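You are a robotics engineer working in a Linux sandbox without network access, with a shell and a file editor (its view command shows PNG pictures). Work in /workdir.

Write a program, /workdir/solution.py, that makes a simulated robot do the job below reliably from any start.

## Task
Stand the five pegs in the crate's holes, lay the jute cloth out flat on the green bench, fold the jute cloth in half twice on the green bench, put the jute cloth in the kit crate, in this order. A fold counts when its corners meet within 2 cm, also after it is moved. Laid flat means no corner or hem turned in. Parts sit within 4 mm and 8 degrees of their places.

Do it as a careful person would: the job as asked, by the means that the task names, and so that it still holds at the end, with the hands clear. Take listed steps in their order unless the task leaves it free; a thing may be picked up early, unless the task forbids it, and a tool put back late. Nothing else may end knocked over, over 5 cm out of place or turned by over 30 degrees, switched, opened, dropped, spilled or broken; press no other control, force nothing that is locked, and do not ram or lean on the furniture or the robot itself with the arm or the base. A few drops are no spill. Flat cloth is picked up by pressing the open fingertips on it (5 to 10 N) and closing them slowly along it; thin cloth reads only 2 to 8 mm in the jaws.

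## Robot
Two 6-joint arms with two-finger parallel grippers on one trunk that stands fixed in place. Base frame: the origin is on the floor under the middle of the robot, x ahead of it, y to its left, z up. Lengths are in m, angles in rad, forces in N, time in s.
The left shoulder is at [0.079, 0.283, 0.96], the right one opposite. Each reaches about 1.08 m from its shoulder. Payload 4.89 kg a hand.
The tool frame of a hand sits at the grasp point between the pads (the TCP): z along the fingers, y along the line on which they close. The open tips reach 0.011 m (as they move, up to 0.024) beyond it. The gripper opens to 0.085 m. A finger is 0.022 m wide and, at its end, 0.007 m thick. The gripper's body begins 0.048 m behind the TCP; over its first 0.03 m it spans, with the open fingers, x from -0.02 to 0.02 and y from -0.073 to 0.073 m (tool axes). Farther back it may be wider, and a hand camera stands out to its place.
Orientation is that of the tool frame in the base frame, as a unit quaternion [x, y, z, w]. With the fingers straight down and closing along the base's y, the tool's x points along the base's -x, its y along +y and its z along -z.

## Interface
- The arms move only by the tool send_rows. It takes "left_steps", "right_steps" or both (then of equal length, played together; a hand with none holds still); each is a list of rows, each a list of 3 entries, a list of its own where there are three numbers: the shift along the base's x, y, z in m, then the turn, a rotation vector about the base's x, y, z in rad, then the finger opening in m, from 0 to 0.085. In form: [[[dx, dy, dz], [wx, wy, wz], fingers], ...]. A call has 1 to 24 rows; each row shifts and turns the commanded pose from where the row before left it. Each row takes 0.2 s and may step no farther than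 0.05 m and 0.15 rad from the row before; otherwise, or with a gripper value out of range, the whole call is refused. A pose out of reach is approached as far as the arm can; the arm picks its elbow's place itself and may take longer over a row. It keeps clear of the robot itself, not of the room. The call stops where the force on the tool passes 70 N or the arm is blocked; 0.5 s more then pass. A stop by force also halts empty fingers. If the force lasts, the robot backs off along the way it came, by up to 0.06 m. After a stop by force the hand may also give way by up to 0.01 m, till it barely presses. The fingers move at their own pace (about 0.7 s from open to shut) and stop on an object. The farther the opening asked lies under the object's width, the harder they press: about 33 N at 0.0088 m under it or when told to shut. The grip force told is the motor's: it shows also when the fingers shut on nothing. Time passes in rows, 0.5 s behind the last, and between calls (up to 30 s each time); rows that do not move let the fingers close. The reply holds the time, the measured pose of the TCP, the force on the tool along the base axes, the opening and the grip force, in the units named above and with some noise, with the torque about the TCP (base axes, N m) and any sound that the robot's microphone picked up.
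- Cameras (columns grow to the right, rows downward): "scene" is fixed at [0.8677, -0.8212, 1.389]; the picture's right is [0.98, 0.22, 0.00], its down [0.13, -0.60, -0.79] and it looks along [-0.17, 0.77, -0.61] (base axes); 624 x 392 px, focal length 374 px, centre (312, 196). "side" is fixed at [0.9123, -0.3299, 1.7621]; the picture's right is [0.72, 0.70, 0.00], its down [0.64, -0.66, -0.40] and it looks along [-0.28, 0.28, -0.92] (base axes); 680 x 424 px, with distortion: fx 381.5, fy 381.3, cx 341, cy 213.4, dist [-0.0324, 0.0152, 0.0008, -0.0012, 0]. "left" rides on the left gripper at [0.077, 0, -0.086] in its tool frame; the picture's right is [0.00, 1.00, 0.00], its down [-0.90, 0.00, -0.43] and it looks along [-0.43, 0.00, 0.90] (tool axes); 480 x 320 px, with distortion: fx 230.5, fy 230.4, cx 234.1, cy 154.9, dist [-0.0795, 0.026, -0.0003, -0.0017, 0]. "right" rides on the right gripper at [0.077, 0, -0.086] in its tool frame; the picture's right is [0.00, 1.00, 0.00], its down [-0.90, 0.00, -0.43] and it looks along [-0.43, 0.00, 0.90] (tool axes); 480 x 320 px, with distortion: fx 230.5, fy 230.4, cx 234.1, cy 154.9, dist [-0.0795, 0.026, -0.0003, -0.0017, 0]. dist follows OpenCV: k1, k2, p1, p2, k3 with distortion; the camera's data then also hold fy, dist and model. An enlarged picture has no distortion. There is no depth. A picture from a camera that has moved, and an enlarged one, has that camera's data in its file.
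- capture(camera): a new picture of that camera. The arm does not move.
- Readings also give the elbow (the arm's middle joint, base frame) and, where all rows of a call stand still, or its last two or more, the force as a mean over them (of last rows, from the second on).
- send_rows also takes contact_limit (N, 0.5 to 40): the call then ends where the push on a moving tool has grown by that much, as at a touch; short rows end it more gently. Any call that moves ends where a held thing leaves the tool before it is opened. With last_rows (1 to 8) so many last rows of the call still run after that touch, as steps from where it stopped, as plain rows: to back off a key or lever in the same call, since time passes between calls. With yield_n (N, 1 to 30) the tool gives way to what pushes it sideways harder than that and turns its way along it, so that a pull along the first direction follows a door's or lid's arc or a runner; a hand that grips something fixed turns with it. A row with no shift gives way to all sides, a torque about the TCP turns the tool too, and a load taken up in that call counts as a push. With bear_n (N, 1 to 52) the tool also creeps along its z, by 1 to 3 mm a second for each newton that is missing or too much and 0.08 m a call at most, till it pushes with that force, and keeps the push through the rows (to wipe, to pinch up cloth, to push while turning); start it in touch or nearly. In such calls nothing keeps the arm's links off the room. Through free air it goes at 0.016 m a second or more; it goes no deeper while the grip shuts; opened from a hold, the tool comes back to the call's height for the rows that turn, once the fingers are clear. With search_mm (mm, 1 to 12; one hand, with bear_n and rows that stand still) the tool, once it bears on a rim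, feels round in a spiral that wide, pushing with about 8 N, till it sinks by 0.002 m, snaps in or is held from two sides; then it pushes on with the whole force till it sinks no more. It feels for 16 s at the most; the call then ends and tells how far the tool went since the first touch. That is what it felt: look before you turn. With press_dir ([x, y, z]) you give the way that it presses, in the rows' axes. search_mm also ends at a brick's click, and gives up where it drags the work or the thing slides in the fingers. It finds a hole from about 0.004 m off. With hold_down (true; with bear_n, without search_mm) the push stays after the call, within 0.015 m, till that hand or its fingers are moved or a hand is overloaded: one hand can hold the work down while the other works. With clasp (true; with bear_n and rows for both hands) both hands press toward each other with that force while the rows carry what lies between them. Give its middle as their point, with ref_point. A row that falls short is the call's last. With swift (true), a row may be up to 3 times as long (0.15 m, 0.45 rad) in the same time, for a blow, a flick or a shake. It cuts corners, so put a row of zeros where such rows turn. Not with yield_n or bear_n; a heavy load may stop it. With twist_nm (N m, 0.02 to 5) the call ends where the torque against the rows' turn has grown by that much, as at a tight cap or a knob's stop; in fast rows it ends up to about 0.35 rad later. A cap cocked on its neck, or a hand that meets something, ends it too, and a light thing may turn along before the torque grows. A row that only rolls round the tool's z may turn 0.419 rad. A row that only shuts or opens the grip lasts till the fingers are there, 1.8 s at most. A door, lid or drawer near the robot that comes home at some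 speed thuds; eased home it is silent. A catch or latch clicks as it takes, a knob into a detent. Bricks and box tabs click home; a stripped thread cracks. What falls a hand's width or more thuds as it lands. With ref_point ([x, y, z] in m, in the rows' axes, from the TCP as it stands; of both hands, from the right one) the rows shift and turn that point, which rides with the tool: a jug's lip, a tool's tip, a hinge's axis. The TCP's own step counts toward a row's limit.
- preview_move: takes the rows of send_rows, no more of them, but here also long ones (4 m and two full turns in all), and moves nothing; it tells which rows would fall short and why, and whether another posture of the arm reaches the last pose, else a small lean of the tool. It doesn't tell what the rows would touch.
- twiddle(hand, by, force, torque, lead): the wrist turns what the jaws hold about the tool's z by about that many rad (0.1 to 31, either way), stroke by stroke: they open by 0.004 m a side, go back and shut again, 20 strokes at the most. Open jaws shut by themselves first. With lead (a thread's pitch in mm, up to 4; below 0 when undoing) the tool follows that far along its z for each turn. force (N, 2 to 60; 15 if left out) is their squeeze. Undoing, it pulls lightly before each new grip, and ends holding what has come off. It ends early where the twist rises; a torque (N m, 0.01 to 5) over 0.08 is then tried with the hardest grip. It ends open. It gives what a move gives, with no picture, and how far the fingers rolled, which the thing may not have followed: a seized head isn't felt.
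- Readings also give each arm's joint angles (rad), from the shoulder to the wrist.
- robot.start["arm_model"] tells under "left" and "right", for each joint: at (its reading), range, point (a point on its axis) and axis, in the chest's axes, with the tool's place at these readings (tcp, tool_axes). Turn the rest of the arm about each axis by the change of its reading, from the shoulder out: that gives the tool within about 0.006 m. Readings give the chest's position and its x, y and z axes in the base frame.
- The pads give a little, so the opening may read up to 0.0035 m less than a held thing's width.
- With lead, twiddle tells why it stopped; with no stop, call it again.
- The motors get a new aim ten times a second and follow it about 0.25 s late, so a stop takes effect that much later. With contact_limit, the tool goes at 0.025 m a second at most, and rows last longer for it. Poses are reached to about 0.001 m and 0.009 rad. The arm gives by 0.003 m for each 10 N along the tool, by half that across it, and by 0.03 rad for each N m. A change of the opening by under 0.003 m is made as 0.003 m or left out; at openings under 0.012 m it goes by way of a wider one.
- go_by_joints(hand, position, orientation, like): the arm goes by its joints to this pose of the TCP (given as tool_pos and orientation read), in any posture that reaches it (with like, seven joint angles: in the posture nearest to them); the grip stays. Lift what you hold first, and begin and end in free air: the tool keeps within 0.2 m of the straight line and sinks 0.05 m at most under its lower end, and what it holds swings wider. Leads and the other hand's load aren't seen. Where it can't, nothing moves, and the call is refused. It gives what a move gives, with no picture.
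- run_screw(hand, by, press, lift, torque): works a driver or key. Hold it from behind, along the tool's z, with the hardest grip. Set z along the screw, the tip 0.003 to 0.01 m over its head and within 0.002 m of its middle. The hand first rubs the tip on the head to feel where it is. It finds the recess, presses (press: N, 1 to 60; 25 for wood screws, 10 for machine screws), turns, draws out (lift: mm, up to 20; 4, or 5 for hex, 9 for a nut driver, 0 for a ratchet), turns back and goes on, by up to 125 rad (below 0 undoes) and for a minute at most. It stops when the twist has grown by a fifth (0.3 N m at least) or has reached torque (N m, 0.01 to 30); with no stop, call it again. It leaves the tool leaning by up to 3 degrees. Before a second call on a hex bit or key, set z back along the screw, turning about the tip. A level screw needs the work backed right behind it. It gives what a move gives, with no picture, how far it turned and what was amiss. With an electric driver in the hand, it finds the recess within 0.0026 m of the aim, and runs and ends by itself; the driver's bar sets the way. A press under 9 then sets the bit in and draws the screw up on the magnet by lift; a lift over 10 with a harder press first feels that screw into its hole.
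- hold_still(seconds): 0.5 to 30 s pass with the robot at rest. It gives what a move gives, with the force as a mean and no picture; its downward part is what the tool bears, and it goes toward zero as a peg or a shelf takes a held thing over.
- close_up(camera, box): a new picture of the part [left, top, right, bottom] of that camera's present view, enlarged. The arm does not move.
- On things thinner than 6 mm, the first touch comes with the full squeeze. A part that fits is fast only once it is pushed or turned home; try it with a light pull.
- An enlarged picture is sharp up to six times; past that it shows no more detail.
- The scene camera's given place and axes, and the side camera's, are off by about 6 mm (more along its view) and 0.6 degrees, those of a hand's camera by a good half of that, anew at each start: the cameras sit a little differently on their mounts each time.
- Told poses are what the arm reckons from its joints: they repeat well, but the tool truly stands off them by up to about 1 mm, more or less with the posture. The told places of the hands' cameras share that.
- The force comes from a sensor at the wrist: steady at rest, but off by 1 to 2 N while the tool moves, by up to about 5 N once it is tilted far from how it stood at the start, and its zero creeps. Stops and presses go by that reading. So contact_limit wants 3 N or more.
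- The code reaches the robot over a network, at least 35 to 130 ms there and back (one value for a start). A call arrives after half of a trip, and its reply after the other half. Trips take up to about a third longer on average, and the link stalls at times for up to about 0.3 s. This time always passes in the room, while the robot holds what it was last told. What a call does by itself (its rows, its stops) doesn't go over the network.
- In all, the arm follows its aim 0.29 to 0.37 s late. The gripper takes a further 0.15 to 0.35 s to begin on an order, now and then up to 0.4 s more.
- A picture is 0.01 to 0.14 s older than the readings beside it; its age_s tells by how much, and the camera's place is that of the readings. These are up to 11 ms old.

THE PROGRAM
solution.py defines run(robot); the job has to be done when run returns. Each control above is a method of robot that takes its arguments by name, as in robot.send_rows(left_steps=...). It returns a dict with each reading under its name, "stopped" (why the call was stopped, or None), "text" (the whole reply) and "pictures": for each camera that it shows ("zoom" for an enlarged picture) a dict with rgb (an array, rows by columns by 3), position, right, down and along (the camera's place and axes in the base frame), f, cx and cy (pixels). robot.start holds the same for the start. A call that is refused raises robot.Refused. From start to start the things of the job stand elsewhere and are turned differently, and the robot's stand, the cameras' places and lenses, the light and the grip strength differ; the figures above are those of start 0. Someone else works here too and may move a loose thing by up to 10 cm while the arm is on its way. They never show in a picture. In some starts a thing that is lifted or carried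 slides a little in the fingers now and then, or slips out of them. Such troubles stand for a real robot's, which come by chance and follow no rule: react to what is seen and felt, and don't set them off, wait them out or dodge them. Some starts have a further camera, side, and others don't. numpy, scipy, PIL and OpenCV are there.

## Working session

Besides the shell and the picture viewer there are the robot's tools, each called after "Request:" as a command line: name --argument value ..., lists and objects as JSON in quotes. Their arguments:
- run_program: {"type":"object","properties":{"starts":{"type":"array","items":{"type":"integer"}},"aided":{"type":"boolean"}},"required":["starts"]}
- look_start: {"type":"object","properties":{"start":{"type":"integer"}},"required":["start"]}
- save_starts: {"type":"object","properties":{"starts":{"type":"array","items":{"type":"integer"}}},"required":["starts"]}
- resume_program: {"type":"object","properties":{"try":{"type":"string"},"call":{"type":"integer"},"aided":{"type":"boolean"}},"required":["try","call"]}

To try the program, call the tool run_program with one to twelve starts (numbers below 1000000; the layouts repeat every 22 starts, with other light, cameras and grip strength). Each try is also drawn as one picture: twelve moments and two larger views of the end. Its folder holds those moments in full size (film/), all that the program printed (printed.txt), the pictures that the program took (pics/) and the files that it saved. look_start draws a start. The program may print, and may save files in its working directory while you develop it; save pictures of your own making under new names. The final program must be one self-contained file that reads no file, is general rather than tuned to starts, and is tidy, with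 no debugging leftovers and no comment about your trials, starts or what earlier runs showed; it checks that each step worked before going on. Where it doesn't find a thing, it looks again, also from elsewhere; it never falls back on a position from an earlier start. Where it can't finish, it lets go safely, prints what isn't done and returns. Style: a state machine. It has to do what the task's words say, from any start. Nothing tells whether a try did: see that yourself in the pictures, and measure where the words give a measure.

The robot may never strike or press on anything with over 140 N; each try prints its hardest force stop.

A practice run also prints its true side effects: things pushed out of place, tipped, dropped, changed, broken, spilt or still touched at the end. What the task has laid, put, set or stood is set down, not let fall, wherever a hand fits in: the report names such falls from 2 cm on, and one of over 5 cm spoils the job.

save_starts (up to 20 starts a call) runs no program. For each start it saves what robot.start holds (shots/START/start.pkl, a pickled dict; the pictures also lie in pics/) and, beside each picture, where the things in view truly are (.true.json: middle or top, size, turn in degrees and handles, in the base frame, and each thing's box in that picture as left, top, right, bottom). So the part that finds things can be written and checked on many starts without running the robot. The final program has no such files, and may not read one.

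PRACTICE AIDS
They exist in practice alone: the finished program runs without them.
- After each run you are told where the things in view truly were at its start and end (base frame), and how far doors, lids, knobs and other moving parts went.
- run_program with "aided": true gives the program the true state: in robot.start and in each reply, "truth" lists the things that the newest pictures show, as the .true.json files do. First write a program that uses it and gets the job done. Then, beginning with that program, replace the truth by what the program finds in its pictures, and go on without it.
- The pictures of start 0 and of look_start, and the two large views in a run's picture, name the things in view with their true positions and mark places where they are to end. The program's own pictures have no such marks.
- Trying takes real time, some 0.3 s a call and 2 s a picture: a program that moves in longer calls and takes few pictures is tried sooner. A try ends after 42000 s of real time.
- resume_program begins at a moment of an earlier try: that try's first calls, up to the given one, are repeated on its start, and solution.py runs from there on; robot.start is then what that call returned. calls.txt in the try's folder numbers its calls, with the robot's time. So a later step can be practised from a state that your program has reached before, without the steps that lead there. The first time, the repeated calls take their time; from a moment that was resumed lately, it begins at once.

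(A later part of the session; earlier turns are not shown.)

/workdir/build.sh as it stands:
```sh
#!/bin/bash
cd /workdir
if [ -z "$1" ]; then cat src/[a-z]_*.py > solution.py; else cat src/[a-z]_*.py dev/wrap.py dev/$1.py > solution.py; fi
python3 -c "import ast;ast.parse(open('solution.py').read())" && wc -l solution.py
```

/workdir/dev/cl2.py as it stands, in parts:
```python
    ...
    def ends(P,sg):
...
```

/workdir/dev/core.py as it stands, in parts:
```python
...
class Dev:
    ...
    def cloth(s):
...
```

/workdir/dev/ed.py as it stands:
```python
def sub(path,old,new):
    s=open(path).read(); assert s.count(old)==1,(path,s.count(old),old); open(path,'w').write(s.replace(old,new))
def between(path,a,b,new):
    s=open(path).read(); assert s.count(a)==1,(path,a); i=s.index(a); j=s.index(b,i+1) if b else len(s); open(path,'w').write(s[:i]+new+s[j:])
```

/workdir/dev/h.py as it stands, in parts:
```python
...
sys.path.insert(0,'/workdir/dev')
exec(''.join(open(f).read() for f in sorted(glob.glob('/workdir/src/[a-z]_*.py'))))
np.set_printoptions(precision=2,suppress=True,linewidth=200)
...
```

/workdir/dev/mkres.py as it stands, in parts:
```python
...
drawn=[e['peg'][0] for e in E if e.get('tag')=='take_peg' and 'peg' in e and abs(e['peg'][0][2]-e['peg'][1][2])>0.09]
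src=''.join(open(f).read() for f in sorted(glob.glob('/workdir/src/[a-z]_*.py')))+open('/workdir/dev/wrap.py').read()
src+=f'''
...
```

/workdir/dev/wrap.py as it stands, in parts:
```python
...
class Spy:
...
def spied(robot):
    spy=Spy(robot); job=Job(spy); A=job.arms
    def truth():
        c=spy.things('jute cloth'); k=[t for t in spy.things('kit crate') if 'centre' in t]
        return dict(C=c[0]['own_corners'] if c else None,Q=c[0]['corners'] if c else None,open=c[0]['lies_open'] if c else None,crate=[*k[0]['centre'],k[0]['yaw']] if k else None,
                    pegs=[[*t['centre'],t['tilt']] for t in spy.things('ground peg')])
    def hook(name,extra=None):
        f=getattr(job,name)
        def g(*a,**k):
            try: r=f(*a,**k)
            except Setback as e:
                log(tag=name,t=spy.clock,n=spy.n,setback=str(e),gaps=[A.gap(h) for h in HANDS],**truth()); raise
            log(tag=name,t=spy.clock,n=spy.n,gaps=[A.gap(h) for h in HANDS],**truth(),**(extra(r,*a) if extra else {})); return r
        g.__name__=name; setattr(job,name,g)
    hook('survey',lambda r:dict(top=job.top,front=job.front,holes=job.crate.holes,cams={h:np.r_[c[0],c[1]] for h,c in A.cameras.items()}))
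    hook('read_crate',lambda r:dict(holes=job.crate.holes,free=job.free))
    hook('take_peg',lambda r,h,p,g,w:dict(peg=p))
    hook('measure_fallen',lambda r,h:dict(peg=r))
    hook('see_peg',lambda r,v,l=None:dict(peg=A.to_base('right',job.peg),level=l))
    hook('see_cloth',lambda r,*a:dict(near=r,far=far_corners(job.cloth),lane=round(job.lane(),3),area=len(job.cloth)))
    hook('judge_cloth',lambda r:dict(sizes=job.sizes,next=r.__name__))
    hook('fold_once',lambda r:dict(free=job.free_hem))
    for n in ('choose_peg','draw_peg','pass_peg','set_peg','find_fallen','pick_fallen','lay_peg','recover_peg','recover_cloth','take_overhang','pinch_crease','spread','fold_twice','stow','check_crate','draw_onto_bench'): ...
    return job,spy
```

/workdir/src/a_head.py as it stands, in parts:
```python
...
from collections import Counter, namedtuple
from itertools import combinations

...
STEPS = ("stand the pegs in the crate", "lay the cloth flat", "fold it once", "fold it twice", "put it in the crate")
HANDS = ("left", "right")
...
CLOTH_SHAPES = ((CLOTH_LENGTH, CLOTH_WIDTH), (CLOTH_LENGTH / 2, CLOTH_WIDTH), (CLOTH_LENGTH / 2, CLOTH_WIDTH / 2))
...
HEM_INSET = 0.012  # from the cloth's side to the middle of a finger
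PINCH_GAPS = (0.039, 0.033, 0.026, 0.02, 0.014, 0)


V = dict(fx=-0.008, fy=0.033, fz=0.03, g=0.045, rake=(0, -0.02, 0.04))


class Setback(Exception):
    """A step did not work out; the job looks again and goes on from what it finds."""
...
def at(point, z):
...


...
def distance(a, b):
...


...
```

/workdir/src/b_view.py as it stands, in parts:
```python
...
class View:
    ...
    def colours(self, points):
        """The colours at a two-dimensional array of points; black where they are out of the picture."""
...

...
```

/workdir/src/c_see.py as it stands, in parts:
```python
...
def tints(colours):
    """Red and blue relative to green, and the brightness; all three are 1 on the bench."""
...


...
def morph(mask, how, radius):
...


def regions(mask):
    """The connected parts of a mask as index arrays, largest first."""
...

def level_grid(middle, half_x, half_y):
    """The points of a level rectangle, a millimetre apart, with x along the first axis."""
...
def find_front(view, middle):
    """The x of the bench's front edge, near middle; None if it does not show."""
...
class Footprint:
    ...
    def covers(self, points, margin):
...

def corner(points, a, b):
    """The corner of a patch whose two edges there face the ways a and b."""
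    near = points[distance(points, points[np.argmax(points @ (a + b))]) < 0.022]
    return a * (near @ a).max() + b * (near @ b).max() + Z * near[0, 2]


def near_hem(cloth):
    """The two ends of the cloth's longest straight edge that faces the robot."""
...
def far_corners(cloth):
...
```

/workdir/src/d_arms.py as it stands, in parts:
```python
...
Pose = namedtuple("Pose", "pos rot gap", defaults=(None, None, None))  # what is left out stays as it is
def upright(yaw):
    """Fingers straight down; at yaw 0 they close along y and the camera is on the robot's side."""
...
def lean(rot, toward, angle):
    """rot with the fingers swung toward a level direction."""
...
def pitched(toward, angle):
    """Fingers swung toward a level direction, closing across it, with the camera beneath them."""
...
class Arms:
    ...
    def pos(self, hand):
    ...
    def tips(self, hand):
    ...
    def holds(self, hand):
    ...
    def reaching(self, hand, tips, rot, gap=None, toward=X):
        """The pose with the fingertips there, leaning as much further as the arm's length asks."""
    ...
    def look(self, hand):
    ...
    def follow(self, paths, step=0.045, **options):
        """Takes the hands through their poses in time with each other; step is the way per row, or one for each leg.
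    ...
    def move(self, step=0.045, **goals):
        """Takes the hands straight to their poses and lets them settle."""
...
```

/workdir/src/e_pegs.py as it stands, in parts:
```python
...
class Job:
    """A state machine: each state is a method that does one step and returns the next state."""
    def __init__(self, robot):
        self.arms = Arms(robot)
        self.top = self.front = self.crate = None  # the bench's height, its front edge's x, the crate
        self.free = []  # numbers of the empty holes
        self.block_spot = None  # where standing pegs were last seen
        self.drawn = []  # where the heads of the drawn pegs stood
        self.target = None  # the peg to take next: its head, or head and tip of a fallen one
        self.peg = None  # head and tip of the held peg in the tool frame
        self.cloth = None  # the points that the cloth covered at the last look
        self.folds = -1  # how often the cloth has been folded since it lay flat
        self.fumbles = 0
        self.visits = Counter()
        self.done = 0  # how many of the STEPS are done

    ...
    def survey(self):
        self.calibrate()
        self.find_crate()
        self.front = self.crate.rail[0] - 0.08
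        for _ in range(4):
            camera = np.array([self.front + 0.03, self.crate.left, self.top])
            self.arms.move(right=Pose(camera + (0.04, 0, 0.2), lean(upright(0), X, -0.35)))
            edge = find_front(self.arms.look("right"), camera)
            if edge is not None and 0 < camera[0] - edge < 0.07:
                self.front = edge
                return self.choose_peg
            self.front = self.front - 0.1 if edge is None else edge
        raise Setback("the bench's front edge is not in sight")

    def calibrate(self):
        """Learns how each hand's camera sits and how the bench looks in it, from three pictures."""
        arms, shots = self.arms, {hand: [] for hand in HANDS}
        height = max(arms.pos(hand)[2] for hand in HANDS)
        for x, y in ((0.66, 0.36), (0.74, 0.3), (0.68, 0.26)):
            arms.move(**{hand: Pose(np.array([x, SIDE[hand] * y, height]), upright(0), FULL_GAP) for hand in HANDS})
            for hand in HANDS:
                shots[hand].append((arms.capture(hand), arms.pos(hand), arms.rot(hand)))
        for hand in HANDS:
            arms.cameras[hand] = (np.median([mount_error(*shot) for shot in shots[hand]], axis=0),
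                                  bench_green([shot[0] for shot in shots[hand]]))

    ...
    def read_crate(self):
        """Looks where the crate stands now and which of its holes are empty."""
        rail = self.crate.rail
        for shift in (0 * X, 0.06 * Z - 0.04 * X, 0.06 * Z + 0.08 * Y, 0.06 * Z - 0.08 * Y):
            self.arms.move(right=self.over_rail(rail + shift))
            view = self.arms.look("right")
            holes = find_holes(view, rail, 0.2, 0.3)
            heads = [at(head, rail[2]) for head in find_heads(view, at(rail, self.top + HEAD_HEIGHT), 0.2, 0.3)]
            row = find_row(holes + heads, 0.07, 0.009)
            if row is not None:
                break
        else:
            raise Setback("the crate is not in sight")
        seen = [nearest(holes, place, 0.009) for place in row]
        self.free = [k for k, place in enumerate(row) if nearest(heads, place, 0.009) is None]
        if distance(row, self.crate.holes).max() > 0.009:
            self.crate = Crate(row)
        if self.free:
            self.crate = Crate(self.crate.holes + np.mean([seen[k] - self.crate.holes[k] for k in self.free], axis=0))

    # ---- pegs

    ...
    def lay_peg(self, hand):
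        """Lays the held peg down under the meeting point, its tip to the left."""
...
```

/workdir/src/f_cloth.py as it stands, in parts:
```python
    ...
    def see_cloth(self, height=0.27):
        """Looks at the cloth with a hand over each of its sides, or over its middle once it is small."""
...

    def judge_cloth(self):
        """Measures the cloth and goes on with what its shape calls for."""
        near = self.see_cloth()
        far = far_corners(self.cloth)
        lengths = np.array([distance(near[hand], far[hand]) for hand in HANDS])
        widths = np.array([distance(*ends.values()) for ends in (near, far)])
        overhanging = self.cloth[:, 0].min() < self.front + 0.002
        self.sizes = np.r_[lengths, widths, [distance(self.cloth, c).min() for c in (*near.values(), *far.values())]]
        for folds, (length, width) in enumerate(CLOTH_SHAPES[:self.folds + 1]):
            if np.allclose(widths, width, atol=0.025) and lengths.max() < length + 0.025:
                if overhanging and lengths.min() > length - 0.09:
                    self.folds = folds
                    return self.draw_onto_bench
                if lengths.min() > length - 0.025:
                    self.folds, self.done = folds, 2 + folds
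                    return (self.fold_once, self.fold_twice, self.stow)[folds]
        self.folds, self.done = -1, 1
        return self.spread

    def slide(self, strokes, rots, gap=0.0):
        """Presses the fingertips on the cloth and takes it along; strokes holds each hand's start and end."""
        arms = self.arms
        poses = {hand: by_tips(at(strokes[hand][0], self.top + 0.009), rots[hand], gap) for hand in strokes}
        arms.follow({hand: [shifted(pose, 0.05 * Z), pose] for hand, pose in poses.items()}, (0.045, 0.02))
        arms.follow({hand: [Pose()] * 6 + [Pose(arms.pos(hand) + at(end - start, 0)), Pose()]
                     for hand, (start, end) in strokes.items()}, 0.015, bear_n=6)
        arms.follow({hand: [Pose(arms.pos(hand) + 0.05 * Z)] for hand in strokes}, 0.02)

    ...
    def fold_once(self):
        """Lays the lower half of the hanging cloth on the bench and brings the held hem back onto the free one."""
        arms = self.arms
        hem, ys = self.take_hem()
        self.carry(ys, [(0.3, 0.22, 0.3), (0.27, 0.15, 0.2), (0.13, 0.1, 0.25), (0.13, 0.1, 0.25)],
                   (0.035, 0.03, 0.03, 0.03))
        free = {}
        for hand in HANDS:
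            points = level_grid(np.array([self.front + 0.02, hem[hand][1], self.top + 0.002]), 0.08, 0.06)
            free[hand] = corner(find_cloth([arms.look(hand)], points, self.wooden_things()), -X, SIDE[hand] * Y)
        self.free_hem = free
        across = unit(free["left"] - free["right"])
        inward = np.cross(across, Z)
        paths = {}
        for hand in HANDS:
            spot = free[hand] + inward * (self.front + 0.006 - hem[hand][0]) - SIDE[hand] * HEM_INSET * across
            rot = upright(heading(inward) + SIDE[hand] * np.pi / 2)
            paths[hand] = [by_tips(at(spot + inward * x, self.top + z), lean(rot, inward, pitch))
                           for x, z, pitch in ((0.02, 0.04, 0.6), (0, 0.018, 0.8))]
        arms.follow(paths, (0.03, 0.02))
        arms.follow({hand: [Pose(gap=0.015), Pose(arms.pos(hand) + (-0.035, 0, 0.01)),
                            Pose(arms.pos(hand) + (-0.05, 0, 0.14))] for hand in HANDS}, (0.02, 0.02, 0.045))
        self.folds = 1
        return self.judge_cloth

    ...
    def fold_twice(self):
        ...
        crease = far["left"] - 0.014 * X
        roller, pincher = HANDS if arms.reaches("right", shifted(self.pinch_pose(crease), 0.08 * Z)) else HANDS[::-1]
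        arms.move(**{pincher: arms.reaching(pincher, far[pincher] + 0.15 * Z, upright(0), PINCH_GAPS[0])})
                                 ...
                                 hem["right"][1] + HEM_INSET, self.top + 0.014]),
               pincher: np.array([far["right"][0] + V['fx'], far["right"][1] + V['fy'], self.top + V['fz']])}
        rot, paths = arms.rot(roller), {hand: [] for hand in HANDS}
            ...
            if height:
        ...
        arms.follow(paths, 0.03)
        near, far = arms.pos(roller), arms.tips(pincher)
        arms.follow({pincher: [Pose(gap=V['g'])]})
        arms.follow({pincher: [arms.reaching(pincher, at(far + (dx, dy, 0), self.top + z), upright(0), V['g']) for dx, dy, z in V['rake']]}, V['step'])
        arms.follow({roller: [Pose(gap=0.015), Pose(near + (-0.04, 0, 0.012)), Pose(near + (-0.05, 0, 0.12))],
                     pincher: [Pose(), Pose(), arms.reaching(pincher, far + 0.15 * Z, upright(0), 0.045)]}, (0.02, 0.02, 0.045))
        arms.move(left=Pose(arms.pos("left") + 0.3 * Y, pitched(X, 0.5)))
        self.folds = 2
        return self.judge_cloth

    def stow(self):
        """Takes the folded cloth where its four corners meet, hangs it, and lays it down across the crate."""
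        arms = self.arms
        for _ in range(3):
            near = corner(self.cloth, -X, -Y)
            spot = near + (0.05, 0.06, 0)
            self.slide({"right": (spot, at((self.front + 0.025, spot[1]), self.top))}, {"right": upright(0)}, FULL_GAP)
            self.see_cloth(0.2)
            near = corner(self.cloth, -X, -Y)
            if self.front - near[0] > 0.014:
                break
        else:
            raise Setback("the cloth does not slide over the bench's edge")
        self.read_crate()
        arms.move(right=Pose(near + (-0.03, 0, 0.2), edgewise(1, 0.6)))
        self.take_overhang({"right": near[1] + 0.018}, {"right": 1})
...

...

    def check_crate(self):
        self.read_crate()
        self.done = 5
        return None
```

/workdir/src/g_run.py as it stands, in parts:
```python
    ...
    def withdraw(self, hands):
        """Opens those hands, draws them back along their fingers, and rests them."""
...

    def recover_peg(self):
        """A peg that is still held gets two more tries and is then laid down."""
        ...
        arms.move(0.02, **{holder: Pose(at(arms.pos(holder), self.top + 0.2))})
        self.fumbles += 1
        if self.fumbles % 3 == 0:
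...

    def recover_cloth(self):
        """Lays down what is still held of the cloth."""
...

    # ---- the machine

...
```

```bash
cd /workdir && cp -r src src_bak_026 && cat > /tmp/e.py <<'E'
exec(open('/workdir/dev/ed.py').read())
A,C,D,P,F,G=['/workdir/src/'+n+'.py' for n in 'a_head c_see d_arms e_pegs f_cloth g_run'.split()]
sub(A,'''PINCH_GAPS = (0.039, 0.033, 0.026, 0.02, 0.014, 0)


V = dict(fx=-0.008, fy=0.033, fz=0.03, g=0.045, rake=(0, -0.02, 0.04))
''','''PINCH_GAPS = (0.039, 0.033, 0.026, 0.02, 0.014, 0)

MOST_SETBACKS, MOST_VISITS = 8, 16  # in the whole job, and to one state
''')
sub(C,'''def corner(points, a, b):''','''def find_laid(before, after, points):
    """Those of the points that cloth has come to cover between two pictures from one place."""
    gain = tints(after.colours(points))[0] - tints(before.colours(points))[0]
    parts = regions(morph(ndimage.gaussian_filter(gain, 2) > 0.07, cv2.MORPH_OPEN, 4))
    return points[parts[0]] if parts else np.empty((0, 3))


def corner(points, a, b):''')
open(C,'a').write('''

def measure_cloth(cloth):
    """The lengths of its two sides, the widths of its two ends, and how much of a corner is missing at most."""
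    near, far = near_hem(cloth), far_corners(cloth)
    return (np.array([distance(near[hand], far[hand]) for hand in HANDS]),
            np.array([distance(*ends.values()) for ends in (near, far)]),
            max(distance(cloth, end).min() for end in (*near.values(), *far.values())))
''')
between(F,'    def judge_cloth(self):','    def slide(','''    def judge_cloth(self):
        """Measures the cloth and goes on with what its shape calls for."""
        self.see_cloth()
        lengths, widths, missing = measure_cloth(self.cloth)
        overhanging = self.cloth[:, 0].min() < self.front + 0.002
        for folds, (length, width) in enumerate(CLOTH_SHAPES[:self.folds + 1]):
            slack = 0.03 if folds else 0.015
            if np.allclose(widths, width, atol=slack) and lengths.max() < length + slack:
                if overhanging and lengths.min() > length - 0.09:
                    self.folds = folds
                    return self.draw_onto_bench
                if lengths.min() > length - slack and missing < slack * 0.7:
                    self.folds, self.done = folds, 2 + folds
                    return (self.fold_once, self.fold_twice, self.stow)[folds]
        self.folds, self.done = -1, 1
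        return self.spread

''')
sub(F,"        self.free_hem = free\n","")
sub(F,"np.array([far[\"right\"][0] + V['fx'], far[\"right\"][1] + V['fy'], self.top + V['fz']])}","at(far[\"right\"] + (-0.008, 0.033, 0), self.top + 0.03)}")
between(F,"        near, far = arms.pos(roller), arms.tips(pincher)","    def stow(",'''        near, far = arms.pos(roller), arms.tips(pincher)
        arms.follow({roller: [Pose(gap=0.015), Pose(near + (-0.04, 0, 0.012)), Pose(near + (-0.05, 0, 0.12))],
                     pincher: [Pose(gap=0.045), *(arms.reaching(pincher, far + shift, upright(0), 0.045)
                                                  for shift in ((0, -0.02, 0.04), (0, 0, 0.15)))]}, (0.02, 0.02, 0.045))
        arms.move(left=Pose(arms.pos("left") + 0.3 * Y, pitched(X, 0.5)))
        self.folds = 2
        return self.smooth_corner

    def smooth_corner(self):
        """Strokes the corner that was pinched down flat on the one beneath it."""
        arms = self.arms
        self.see_cloth()
        spot = at(far_corners(self.cloth)["right"] - 0.012 * X, self.top)
        way = ((0.035, 0.08), (0.035, 0.025), (0.018, 0.018), (0.008, 0.008))
        arms.follow({"right": [arms.reaching("right", spot + (0, y, z), upright(0), 0) for y, z in way]},
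                    (0.045, 0.03, 0.01, 0.006))
        arms.follow({"right": [Pose()] * 12}, bear_n=12)
        arms.follow({"right": [Pose(arms.pos("right") + 0.06 * Z)]}, 0.01)
        return self.judge_cloth

''')
sub(F,"        self.read_crate()\n        arms.move(right=Pose(near","        self.empty_crate = self.read_crate()\n        arms.move(right=Pose(near")
between(F,"    def check_crate(self):",None,'''    def check_crate(self):
        """The job is done when the cloth lies within the crate's walls and the pegs still stand."""
        laid = find_laid(self.empty_crate, self.read_crate(), level_grid(self.crate.floor, 0.22, 0.2))
        if len(laid) * 1e-6 < 0.6 * np.prod(CLOTH_SHAPES[2]) or not self.crate.covers(laid, 0.005).all():
            raise Setback("the cloth does not lie in the crate")
        self.done = 0 if self.free else len(STEPS)
        return None
''')
sub(P,'"""Looks where the crate stands now and which of its holes are empty."""','"""Looks where the crate stands now and which of its holes are empty; returns the view."""')
sub(P,"for k in self.free], axis=0))\n","for k in self.free], axis=0))\n        return view\n")
sub(P,"        self.fumbles = 0\n        self.visits = Counter()\n","        self.empty_crate = None  # a view of the crate just before the cloth goes in\n        self.fumbles = 0  # failed tries with the present peg\n")
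between(P,"        self.front = self.crate.rail[0] - 0.08\n","    def calibrate",'''        guess = self.crate.rail[0] - 0.08
        for _ in range(4):
            camera = np.array([guess + 0.03, self.crate.left, self.top])
            self.arms.move(right=Pose(camera + (0.04, 0, 0.2), lean(upright(0), X, -0.35)))
            edge = find_front(self.arms.look("right"), camera)
            if edge is not None and 0 < camera[0] - edge < 0.07:
                self.front = edge
                return self.choose_peg
            guess = guess - 0.1 if edge is None else edge
        raise Setback("the bench's front edge is not in sight")

''')
between(G,"    # ---- the machine",None,'''    def recover(self):
        if self.front is None:
            return self.survey
        return self.recover_cloth if self.done else self.recover_peg

    def give_up(self):
        """Lays down what is held and takes the hands clear."""
        arms = self.arms
        if self.front is not None:
            with suppress(Setback, arms.robot.Refused):
                if self.done:
                    self.recover_cloth()
                elif self.secure_peg():
                    self.lay_peg(*arms.loaded)
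            with suppress(Setback, arms.robot.Refused):
                self.withdraw(HANDS)

    # ---- the machine

    def run(self):
        state, visits, setbacks = self.survey, Counter(), 0
        while state:
            visits[state] += 1
            if visits[state] > MOST_VISITS or setbacks > MOST_SETBACKS:
                state = self.give_up
            try:
                state = state()
            except (Setback, self.arms.robot.Refused) as setback:
                print(f"{state.__name__}: {setback}")
                state, setbacks = self.recover(), setbacks + 1
        if self.done < len(STEPS):
            print("Not done:", "; ".join(STEPS[self.done:]))


def run(robot):
    Job(robot).run()
''')
between(G,"    def recover_peg(self):","        self.fumbles += 1",'''    def secure_peg(self):
        """Rests the empty hands and lifts a peg that is still held; returns the hand that has it."""
        arms = self.arms
        holder = next((hand for hand in ("right", "left") if hand in arms.loaded and arms.holds(hand)), None)
        arms.loaded &= {holder}
        self.withdraw([hand for hand in HANDS if hand != holder])
        if holder:
            arms.move(0.02, **{holder: Pose(at(arms.pos(holder), self.top + 0.2))})
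        return holder

    def recover_peg(self):
        """A peg that is still held gets two more tries and is then laid down."""
        holder = self.secure_peg()
        if holder is None:
            return self.choose_peg
''')
sub(A,"from itertools","from contextlib import suppress\nfrom itertools")
W='/workdir/dev/wrap.py'
sub(W,"hook('judge_cloth',lambda r:dict(sizes=job.sizes,next=r.__name__))","hook('judge_cloth',lambda r:dict(sizes=np.hstack(measure_cloth(job.cloth)),next=r.__name__))")
sub(W,"    hook('fold_once',lambda r:dict(free=job.free_hem))\n","")
sub(W,"'spread','fold_twice'","'spread','fold_once','smooth_corner','fold_twice'")
E
python3 /tmp/e.py; cat dev/r_all.py; cat > dev/r_all.py <<'E'
def run(robot):
    job,spy=spied(robot); job.run()
E
./build.sh r_all
```

```text
def run(robot):
    job,spy=spied(robot); job.run(job.survey)
1201 solution.py
```

Request:
run_program --starts '[58,59,60,61,62,63,64,65,67,72,74,75]' --aided true

```text
start 58: the program ran to its end; ended at 415 s after 233 calls; force stops 0; side effects: none; picture: runs/027_start58/film.png
truly, at the start (base frame, m): ground peg middle [0.74, 0.243, 0.798], turned -95.0 degrees; ground peg middle [0.78, 0.288, 0.798], turned -95.0 degrees; ground peg middle [0.812, 0.237, 0.798], turned -95.0 degrees; ground peg middle [0.852, 0.282, 0.798], turned -95.0 degrees; ground peg middle [0.884, 0.231, 0.798], turned -95.0 degrees; jute cloth middle [0.746, -0.001, 0.743], its own corners [[0.603, 0.159, 0.741], [0.603, -0.185, 0.742], [0.635, -0.084, 0.742], [0.745, 0.069, 0.743]], 54% lying open; green bench top [0.86, -0.01, 0.74], turned -90.0 degrees; kit crate top [0.839, -0.37, 0.745], turned -90.0 degrees; peg block middle [0.816, 0.264, 0.757], turned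 -95.0 degrees; kit crate middle [0.82, -0.37, 0.76], turned -90.0 degrees
truly, at the end (base frame, m): ground peg middle [0.674, -0.465, 0.798], turned 101.0 degrees; ground peg middle [0.676, -0.323, 0.798], turned 97.0 degrees; ground peg middle [0.673, -0.418, 0.798], turned 100.0 degrees; ground peg middle [0.674, -0.275, 0.798], turned 97.0 degrees; ground peg middle [0.674, -0.37, 0.798], turned 101.0 degrees; jute cloth middle [0.817, -0.368, 0.75], its own corners [[0.739, -0.462, 0.747], [0.72, -0.458, 0.746], [0.721, -0.455, 0.749], [0.725, -0.444, 0.75]], 25% lying open; green bench top [0.86, -0.01, 0.74], turned -90.0 degrees; kit crate top [0.837, -0.371, 0.745], turned -90.0 degrees; kit crate middle [0.817, -0.371, 0.76], turned -90.0 degrees; peg block middle [0.816, 0.264, 0.757], turned -95.0 degrees

start 59: the program ran to its end; ended at 404 s after 233 calls; force stops 0; side effects: none; picture: runs/027_start59/film.png
truly, at the start (base frame, m): ground peg middle [0.672, 0.214, 0.798], turned -54.0 degrees; ground peg middle [0.673, 0.274, 0.798], turned -54.0 degrees; ground peg middle [0.73, 0.256, 0.798], turned -54.0 degrees; ground peg middle [0.731, 0.316, 0.798], turned -54.0 degrees; ground peg middle [0.789, 0.298, 0.798], turned -54.0 degrees; jute cloth middle [0.811, 0.038, 0.744], its own corners [[0.633, 0.159, 0.741], [0.718, -0.175, 0.742], [0.724, -0.069, 0.742], [0.791, 0.107, 0.743]], 56% lying open; green bench top [0.86, -0.01, 0.74], turned -90.0 degrees; kit crate top [0.839, -0.37, 0.745], turned -90.0 degrees; kit crate middle [0.82, -0.37, 0.76], turned -90.0 degrees
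truly, at the end (base frame, m): ground peg middle [0.672, -0.465, 0.798], turned 143.0 degrees; ground peg middle [0.672, -0.369, 0.798], turned 138.0 degrees; ground peg middle [0.673, -0.417, 0.798], turned 138.0 degrees; ground peg middle [0.673, -0.274, 0.798], turned 135.0 degrees; ground peg middle [0.672, -0.321, 0.798], turned 135.0 degrees; jute cloth middle [0.817, -0.362, 0.749], its own corners [[0.729, -0.457, 0.752], [0.719, -0.457, 0.746], [0.719, -0.455, 0.748], [0.729, -0.456, 0.749]], 26% lying open; green bench top [0.86, -0.01, 0.74], turned -90.0 degrees; kit crate top [0.835, -0.369, 0.745], turned -90.0 degrees; kit crate middle [0.816, -0.369, 0.76], turned -90.0 degrees; peg block middle [0.716, 0.279, 0.757], turned -54.0 degrees

start 60: the program ran to its end; ended at 411 s after 233 calls; force stops 0; side effects: none; picture: runs/027_start60/film.png
truly, at the start (base frame, m): ground peg middle [0.802, 0.238, 0.798], turned -88.0 degrees; ground peg middle [0.836, 0.287, 0.798], turned -88.0 degrees; ground peg middle [0.874, 0.241, 0.798], turned -88.0 degrees; ground peg middle [0.908, 0.29, 0.798], turned -88.0 degrees; ground peg middle [0.946, 0.244, 0.798], turned -88.0 degrees; jute cloth middle [0.839, -0.001, 0.743], its own corners [[0.734, 0.187, 0.741], [0.658, -0.149, 0.742], [0.712, -0.057, 0.742], [0.854, 0.068, 0.743]], 56% lying open; green bench top [0.86, -0.01, 0.74], turned -90.0 degrees; kit crate top [0.839, -0.37, 0.745], turned -90.0 degrees; peg block middle [0.875, 0.268, 0.757], turned -88.0 degrees; kit crate middle [0.82, -0.37, 0.76], turned -90.0 degrees
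truly, at the end (base frame, m): ground peg middle [0.675, -0.466, 0.798], turned 105.0 degrees; ground peg middle [0.676, -0.371, 0.798], turned 103.0 degrees; ground peg middle [0.675, -0.417, 0.798], turned 105.0 degrees; ground peg middle [0.674, -0.273, 0.798], turned 102.0 degrees; ground peg middle [0.676, -0.321, 0.798], turned 105.0 degrees; jute cloth middle [0.828, -0.368, 0.75], its own corners [[0.726, -0.451, 0.752], [0.721, -0.448, 0.746], [0.722, -0.45, 0.748], [0.721, -0.45, 0.749]], 25% lying open; green bench top [0.86, -0.01, 0.74], turned -90.0 degrees; kit crate top [0.838, -0.37, 0.745], turned -90.0 degrees; kit crate middle [0.819, -0.37, 0.76], turned -90.0 degrees; peg block middle [0.875, 0.268, 0.757], turned -88.0 degrees

start 61: the program ran to its end; ended at 414 s after 233 calls; force stops 0; side effects: none; picture: runs/027_start61/film.png
truly, at the start (base frame, m): ground peg middle [0.707, 0.3, 0.798], turned -76.0 degrees; ground peg middle [0.73, 0.355, 0.798], turned -76.0 degrees; ground peg middle [0.776, 0.317, 0.798], turned -76.0 degrees; ground peg middle [0.8, 0.373, 0.798], turned -76.0 degrees; ground peg middle [0.846, 0.335, 0.798], turned -76.0 degrees; jute cloth middle [0.798, 0.032, 0.743], its own corners [[0.654, 0.192, 0.741], [0.655, -0.152, 0.742], [0.686, -0.051, 0.742], [0.797, 0.102, 0.743]], 55% lying open; green bench top [0.86, 0.04, 0.74], turned -90.0 degrees; kit crate top [0.839, -0.32, 0.745], turned -90.0 degrees; kit crate middle [0.82, -0.32, 0.76], turned -90.0 degrees; peg block middle [0.771, 0.344, 0.757], turned -76.0 degrees
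truly, at the end (base frame, m): ground peg middle [0.678, -0.417, 0.798], turned 114.0 degrees; ground peg middle [0.678, -0.273, 0.798], turned 109.0 degrees; ground peg middle [0.678, -0.369, 0.798], turned 109.0 degrees; ground peg middle [0.678, -0.225, 0.798], turned 107.0 degrees; ground peg middle [0.678, -0.321, 0.798], turned 109.0 degrees; jute cloth middle [0.828, -0.315, 0.749], its own corners [[0.733, -0.411, 0.75], [0.721, -0.394, 0.746], [0.722, -0.392, 0.748], [0.734, -0.411, 0.747]], 26% lying open; green bench top [0.86, 0.04, 0.74], turned -90.0 degrees; kit crate top [0.839, -0.321, 0.745], turned -90.0 degrees; kit crate middle [0.819, -0.321, 0.76], turned -90.0 degrees; peg block middle [0.771, 0.344, 0.757], turned -76.0 degrees

start 62: the program ran to its end; ended at 410 s after 233 calls; force stops 0; side effects: none; picture: runs/027_start62/film.png
truly, at the start (base frame, m): ground peg middle [0.823, 0.242, 0.798], turned -76.0 degrees; ground peg middle [0.846, 0.297, 0.798], turned -76.0 degrees; ground peg middle [0.893, 0.259, 0.798], turned -76.0 degrees; ground peg middle [0.916, 0.314, 0.798], turned -76.0 degrees; ground peg middle [0.963, 0.276, 0.798], turned -76.0 degrees; jute cloth middle [0.827, 0.007, 0.744], its own corners [[0.655, 0.137, 0.741], [0.723, -0.2, 0.742], [0.734, -0.096, 0.742], [0.808, 0.076, 0.743]], 55% lying open; green bench top [0.86, -0.01, 0.74], turned -90.0 degrees; kit crate top [0.839, -0.37, 0.745], turned -90.0 degrees; peg block middle [0.888, 0.285, 0.757], turned -76.0 degrees; kit crate middle [0.82, -0.37, 0.76], turned -90.0 degrees
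truly, at the end (base frame, m): ground peg middle [0.677, -0.466, 0.798], turned 117.0 degrees; ground peg middle [0.677, -0.369, 0.798], turned 111.0 degrees; ground peg middle [0.678, -0.418, 0.798], turned 114.0 degrees; ground peg middle [0.676, -0.274, 0.798], turned 110.0 degrees; ground peg middle [0.676, -0.322, 0.798], turned 111.0 degrees; jute cloth middle [0.822, -0.363, 0.75], its own corners [[0.729, -0.456, 0.752], [0.722, -0.453, 0.746], [0.722, -0.452, 0.748], [0.73, -0.454, 0.749]], 25% lying open; green bench top [0.86, -0.01, 0.74], turned -90.0 degrees; kit crate top [0.839, -0.37, 0.745], turned -90.0 degrees; kit crate middle [0.819, -0.37, 0.76], turned -90.0 degrees; peg block middle [0.888, 0.285, 0.757], turned -76.0 degrees

start 63: the program ran to its end; ended at 414 s after 233 calls; force stops 0; side effects: none; picture: runs/027_start63/film.png
truly, at the start (base frame, m): ground peg middle [0.79, 0.254, 0.798], turned -107.0 degrees; ground peg middle [0.839, 0.29, 0.798], turned -107.0 degrees; ground peg middle [0.859, 0.233, 0.798], turned -107.0 degrees; ground peg middle [0.908, 0.268, 0.798], turned -107.0 degrees; ground peg middle [0.928, 0.212, 0.798], turned -107.0 degrees; jute cloth middle [0.829, 0.016, 0.744], its own corners [[0.701, 0.188, 0.741], [0.671, -0.155, 0.742], [0.71, -0.058, 0.742], [0.833, 0.085, 0.743]], 55% lying open; green bench top [0.86, -0.01, 0.74], turned -90.0 degrees; kit crate top [0.839, -0.37, 0.745], turned -90.0 degrees; peg block middle [0.868, 0.258, 0.757], turned -107.0 degrees
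truly, at the end (base frame, m): ground peg middle [0.674, -0.465, 0.798], turned 86.0 degrees; ground peg middle [0.674, -0.322, 0.798], turned 81.0 degrees; ground peg middle [0.674, -0.417, 0.798], turned 85.0 degrees; ground peg middle [0.674, -0.274, 0.798], turned 81.0 degrees; ground peg middle [0.674, -0.37, 0.798], turned 85.0 degrees; jute cloth middle [0.826, -0.37, 0.752], its own corners [[0.728, -0.454, 0.752], [0.721, -0.453, 0.746], [0.718, -0.451, 0.747], [0.726, -0.454, 0.749]], 25% lying open; green bench top [0.86, -0.01, 0.74], turned -90.0 degrees; kit crate top [0.837, -0.37, 0.745], turned -90.0 degrees; kit crate middle [0.817, -0.37, 0.76], turned -90.0 degrees; peg block middle [0.868, 0.258, 0.757], turned -107.0 degrees

start 64: the program ran to its end; ended at 629 s after 437 calls; force stops 0; side effects: none; picture: runs/027_start64/film.png
truly, at the start (base frame, m): ground peg middle [0.648, 0.292, 0.798], turned -87.0 degrees; ground peg middle [0.681, 0.341, 0.798], turned -87.0 degrees; ground peg middle [0.719, 0.295, 0.798], turned -87.0 degrees; ground peg middle [0.753, 0.344, 0.798], turned -87.0 degrees; ground peg middle [0.791, 0.298, 0.798], turned -87.0 degrees; jute cloth middle [0.81, -0.019, 0.744], its own corners [[0.655, 0.131, 0.741], [0.682, -0.213, 0.742], [0.706, -0.11, 0.742], [0.804, 0.05, 0.743]], 55% lying open; green bench top [0.86, -0.01, 0.74], turned -90.0 degrees; kit crate top [0.839, -0.37, 0.745], turned -90.0 degrees; peg block middle [0.72, 0.321, 0.757], turned -87.0 degrees; kit crate middle [0.82, -0.37, 0.76], turned -90.0 degrees
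truly, at the end (base frame, m): ground peg middle [0.675, -0.37, 0.798], turned 105.0 degrees; ground peg middle [0.676, -0.272, 0.798], turned -76.0 degrees; ground peg middle [0.675, -0.466, 0.798], turned 104.0 degrees; ground peg middle [0.676, -0.323, 0.798], turned 100.0 degrees; ground peg middle [0.677, -0.418, 0.798], turned 103.0 degrees; jute cloth middle [0.832, -0.373, 0.749], its own corners [[0.727, -0.45, 0.753], [0.723, -0.452, 0.747], [0.722, -0.449, 0.748], [0.725, -0.454, 0.75]], 26% lying open; green bench top [0.86, -0.01, 0.74], turned -90.0 degrees; kit crate top [0.838, -0.37, 0.745], turned -90.0 degrees; peg block middle [0.72, 0.321, 0.757], turned -87.0 degrees; kit crate middle [0.819, -0.37, 0.76], turned -90.0 degrees
set_peg: the hole is no longer there
set_peg: the hole is no longer there
recover_peg: the crate is not in sight
choose_peg: the crate is not in sight
choose_peg: the crate is not in sight
choose_peg: the crate is not in sight
choose_peg: the crate is not in sight
choose_peg: the crate is not in sight
check_crate: the cloth does not lie in the crate
Not done: put it in the crate

start 65: the program ran to its end; ended at 409 s after 233 calls; force stops 0; side effects: none; picture: runs/027_start65/film.png
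truly, at the start (base frame, m): ground peg middle [0.624, 0.374, 0.798], turned -95.0 degrees; ground peg middle [0.663, 0.419, 0.798], turned -95.0 degrees; ground peg middle [0.695, 0.368, 0.798], turned -95.0 degrees; ground peg middle [0.735, 0.413, 0.798], turned -95.0 degrees; ground peg middle [0.767, 0.362, 0.798], turned -95.0 degrees; jute cloth middle [0.831, 0.135, 0.744], its own corners [[0.669, 0.278, 0.741], [0.71, -0.063, 0.742], [0.73, 0.039, 0.742], [0.821, 0.203, 0.743]], 55% lying open; green bench top [0.86, 0.09, 0.74], turned -90.0 degrees; kit crate top [0.839, -0.27, 0.745], turned -90.0 degrees; peg block middle [0.699, 0.395, 0.757], turned -95.0 degrees; kit crate middle [0.82, -0.27, 0.76], turned -90.0 degrees
truly, at the end (base frame, m): ground peg middle [0.676, -0.27, 0.798], turned 90.0 degrees; ground peg middle [0.676, -0.175, 0.798], turned 85.0 degrees; ground peg middle [0.676, -0.317, 0.798], turned 90.0 degrees; ground peg middle [0.676, -0.223, 0.798], turned 85.0 degrees; ground peg middle [0.676, -0.366, 0.798], turned 90.0 degrees; jute cloth middle [0.83, -0.271, 0.749], its own corners [[0.732, -0.355, 0.752], [0.723, -0.357, 0.746], [0.722, -0.354, 0.747], [0.731, -0.357, 0.749]], 26% lying open; green bench top [0.86, 0.09, 0.74], turned -90.0 degrees; kit crate top [0.837, -0.27, 0.745], turned -90.0 degrees; kit crate middle [0.817, -0.27, 0.76], turned -90.0 degrees; peg block middle [0.699, 0.395, 0.757], turned -95.0 degrees

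start 67: the program ran to its end; ended at 434 s after 245 calls; force stops 0; side effects: none; picture: runs/027_start67/film.png
truly, at the start (base frame, m): ground peg middle [0.729, 0.13, 0.798], turned -68.0 degrees; ground peg middle [0.744, 0.188, 0.798], turned -68.0 degrees; ground peg middle [0.796, 0.157, 0.798], turned -68.0 degrees; ground peg middle [0.811, 0.215, 0.798], turned -68.0 degrees; ground peg middle [0.863, 0.184, 0.798], turned -68.0 degrees; jute cloth middle [0.834, -0.111, 0.743], its own corners [[0.655, 0.008, 0.741], [0.742, -0.325, 0.742], [0.747, -0.22, 0.742], [0.814, -0.041, 0.744]], 56% lying open; green bench top [0.91, -0.11, 0.74], turned -90.0 degrees; kit crate top [0.889, -0.47, 0.745], turned -90.0 degrees; peg block middle [0.787, 0.182, 0.757], turned -68.0 degrees
truly, at the end (base frame, m): ground peg middle [0.728, -0.566, 0.798], turned 136.0 degrees; ground peg middle [0.728, -0.47, 0.798], turned 132.0 degrees; ground peg middle [0.728, -0.518, 0.798], turned 134.0 degrees; ground peg middle [0.728, -0.374, 0.798], turned 130.0 degrees; ground peg middle [0.728, -0.423, 0.798], turned 130.0 degrees; jute cloth middle [0.88, -0.466, 0.753], its own corners [[0.783, -0.557, 0.752], [0.774, -0.547, 0.746], [0.775, -0.543, 0.748], [0.782, -0.553, 0.747]], 24% lying open; green bench top [0.91, -0.11, 0.74], turned -90.0 degrees; kit crate top [0.889, -0.47, 0.745], turned -90.0 degrees; kit crate middle [0.869, -0.47, 0.76], turned -90.0 degrees; peg block middle [0.787, 0.182, 0.757], turned -68.0 degrees

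start 72: the program ran to its end; ended at 409 s after 233 calls; force stops 0; side effects: none; picture: runs/027_start72/film.png
truly, at the start (base frame, m): ground peg middle [0.727, 0.25, 0.798], turned -82.0 degrees; ground peg middle [0.756, 0.302, 0.798], turned -82.0 degrees; ground peg middle [0.798, 0.26, 0.798], turned -82.0 degrees; ground peg middle [0.827, 0.312, 0.798], turned -82.0 degrees; ground peg middle [0.869, 0.27, 0.798], turned -82.0 degrees; jute cloth middle [0.789, -0.07, 0.744], its own corners [[0.647, 0.092, 0.741], [0.644, -0.252, 0.742], [0.676, -0.152, 0.742], [0.788, -0.001, 0.743]], 55% lying open; green bench top [0.86, -0.06, 0.74], turned -90.0 degrees; kit crate top [0.839, -0.42, 0.745], turned -90.0 degrees; peg block middle [0.796, 0.286, 0.757], turned -82.0 degrees; kit crate middle [0.82, -0.42, 0.76], turned -90.0 degrees
truly, at the end (base frame, m): ground peg middle [0.675, -0.517, 0.798], turned 112.0 degrees; ground peg middle [0.675, -0.373, 0.798], turned 106.0 degrees; ground peg middle [0.675, -0.468, 0.798], turned 109.0 degrees; ground peg middle [0.676, -0.325, 0.798], turned 105.0 degrees; ground peg middle [0.674, -0.421, 0.798], turned 108.0 degrees; jute cloth middle [0.83, -0.421, 0.749], its own corners [[0.727, -0.503, 0.753], [0.724, -0.504, 0.746], [0.723, -0.5, 0.747], [0.726, -0.503, 0.748]], 26% lying open; green bench top [0.86, -0.06, 0.74], turned -90.0 degrees; kit crate top [0.838, -0.42, 0.745], turned -90.0 degrees; kit crate middle [0.818, -0.42, 0.76], turned -90.0 degrees; peg block middle [0.796, 0.286, 0.757], turned -82.0 degrees

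start 74: the program ran to its end; ended at 405 s after 233 calls; force stops 0; side effects: none; picture: runs/027_start74/film.png
truly, at the start (base frame, m): ground peg middle [0.704, 0.307, 0.798], turned -78.0 degrees; ground peg middle [0.729, 0.361, 0.798], turned -78.0 degrees; ground peg middle [0.774, 0.322, 0.798], turned -78.0 degrees; ground peg middle [0.799, 0.377, 0.798], turned -78.0 degrees; ground peg middle [0.844, 0.337, 0.798], turned -78.0 degrees; jute cloth middle [0.816, 0.126, 0.743], its own corners [[0.658, 0.272, 0.741], [0.693, -0.07, 0.742], [0.714, 0.032, 0.742], [0.806, 0.196, 0.743]], 55% lying open; green bench top [0.86, 0.09, 0.74], turned -90.0 degrees; kit crate top [0.839, -0.27, 0.745], turned -90.0 degrees; kit crate middle [0.82, -0.27, 0.76], turned -90.0 degrees; peg block middle [0.77, 0.348, 0.757], turned -78.0 degrees
truly, at the end (base frame, m): ground peg middle [0.676, -0.366, 0.798], turned 112.0 degrees; ground peg middle [0.676, -0.27, 0.798], turned 105.0 degrees; ground peg middle [0.676, -0.319, 0.798], turned 109.0 degrees; ground peg middle [0.678, -0.174, 0.798], turned 104.0 degrees; ground peg middle [0.676, -0.222, 0.798], turned 105.0 degrees; jute cloth middle [0.826, -0.27, 0.749], its own corners [[0.728, -0.355, 0.753], [0.723, -0.358, 0.746], [0.722, -0.356, 0.748], [0.726, -0.357, 0.75]], 26% lying open; green bench top [0.86, 0.09, 0.74], turned -90.0 degrees; kit crate top [0.839, -0.27, 0.745], turned -90.0 degrees; kit crate middle [0.819, -0.27, 0.76], turned -90.0 degrees; peg block middle [0.77, 0.348, 0.757], turned -78.0 degrees

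start 75: the program ran to its end; ended at 431 s after 233 calls; force stops 0; side effects: none; picture: runs/027_start75/film.png
truly, at the start (base frame, m): ground peg middle [0.807, 0.277, 0.798], turned -63.0 degrees; ground peg middle [0.818, 0.336, 0.798], turned -63.0 degrees; ground peg middle [0.872, 0.309, 0.798], turned -63.0 degrees; ground peg middle [0.882, 0.368, 0.798], turned -63.0 degrees; ground peg middle [0.936, 0.341, 0.798], turned -63.0 degrees; jute cloth middle [0.826, 0.1, 0.744], its own corners [[0.692, 0.269, 0.742], [0.674, -0.075, 0.742], [0.71, 0.023, 0.742], [0.827, 0.17, 0.743]], 55% lying open; green bench top [0.86, 0.04, 0.74], turned -90.0 degrees; kit crate top [0.839, -0.32, 0.745], turned -90.0 degrees; peg block middle [0.861, 0.334, 0.757], turned -63.0 degrees; kit crate middle [0.82, -0.32, 0.76], turned -90.0 degrees
truly, at the end (base frame, m): ground peg middle [0.676, -0.416, 0.798], turned 129.0 degrees; ground peg middle [0.673, -0.32, 0.798], turned 126.0 degrees; ground peg middle [0.676, -0.369, 0.798], turned 126.0 degrees; ground peg middle [0.675, -0.272, 0.798], turned 120.0 degrees; ground peg middle [0.675, -0.224, 0.798], turned 122.0 degrees; jute cloth middle [0.833, -0.32, 0.749], its own corners [[0.733, -0.4, 0.753], [0.725, -0.403, 0.746], [0.723, -0.399, 0.747], [0.733, -0.405, 0.749]], 26% lying open; green bench top [0.86, 0.04, 0.74], turned -90.0 degrees; kit crate top [0.836, -0.32, 0.745], turned -90.0 degrees; kit crate middle [0.817, -0.32, 0.76], turned -90.0 degrees; peg block middle [0.861, 0.334, 0.757], turned -63.0 degrees
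```

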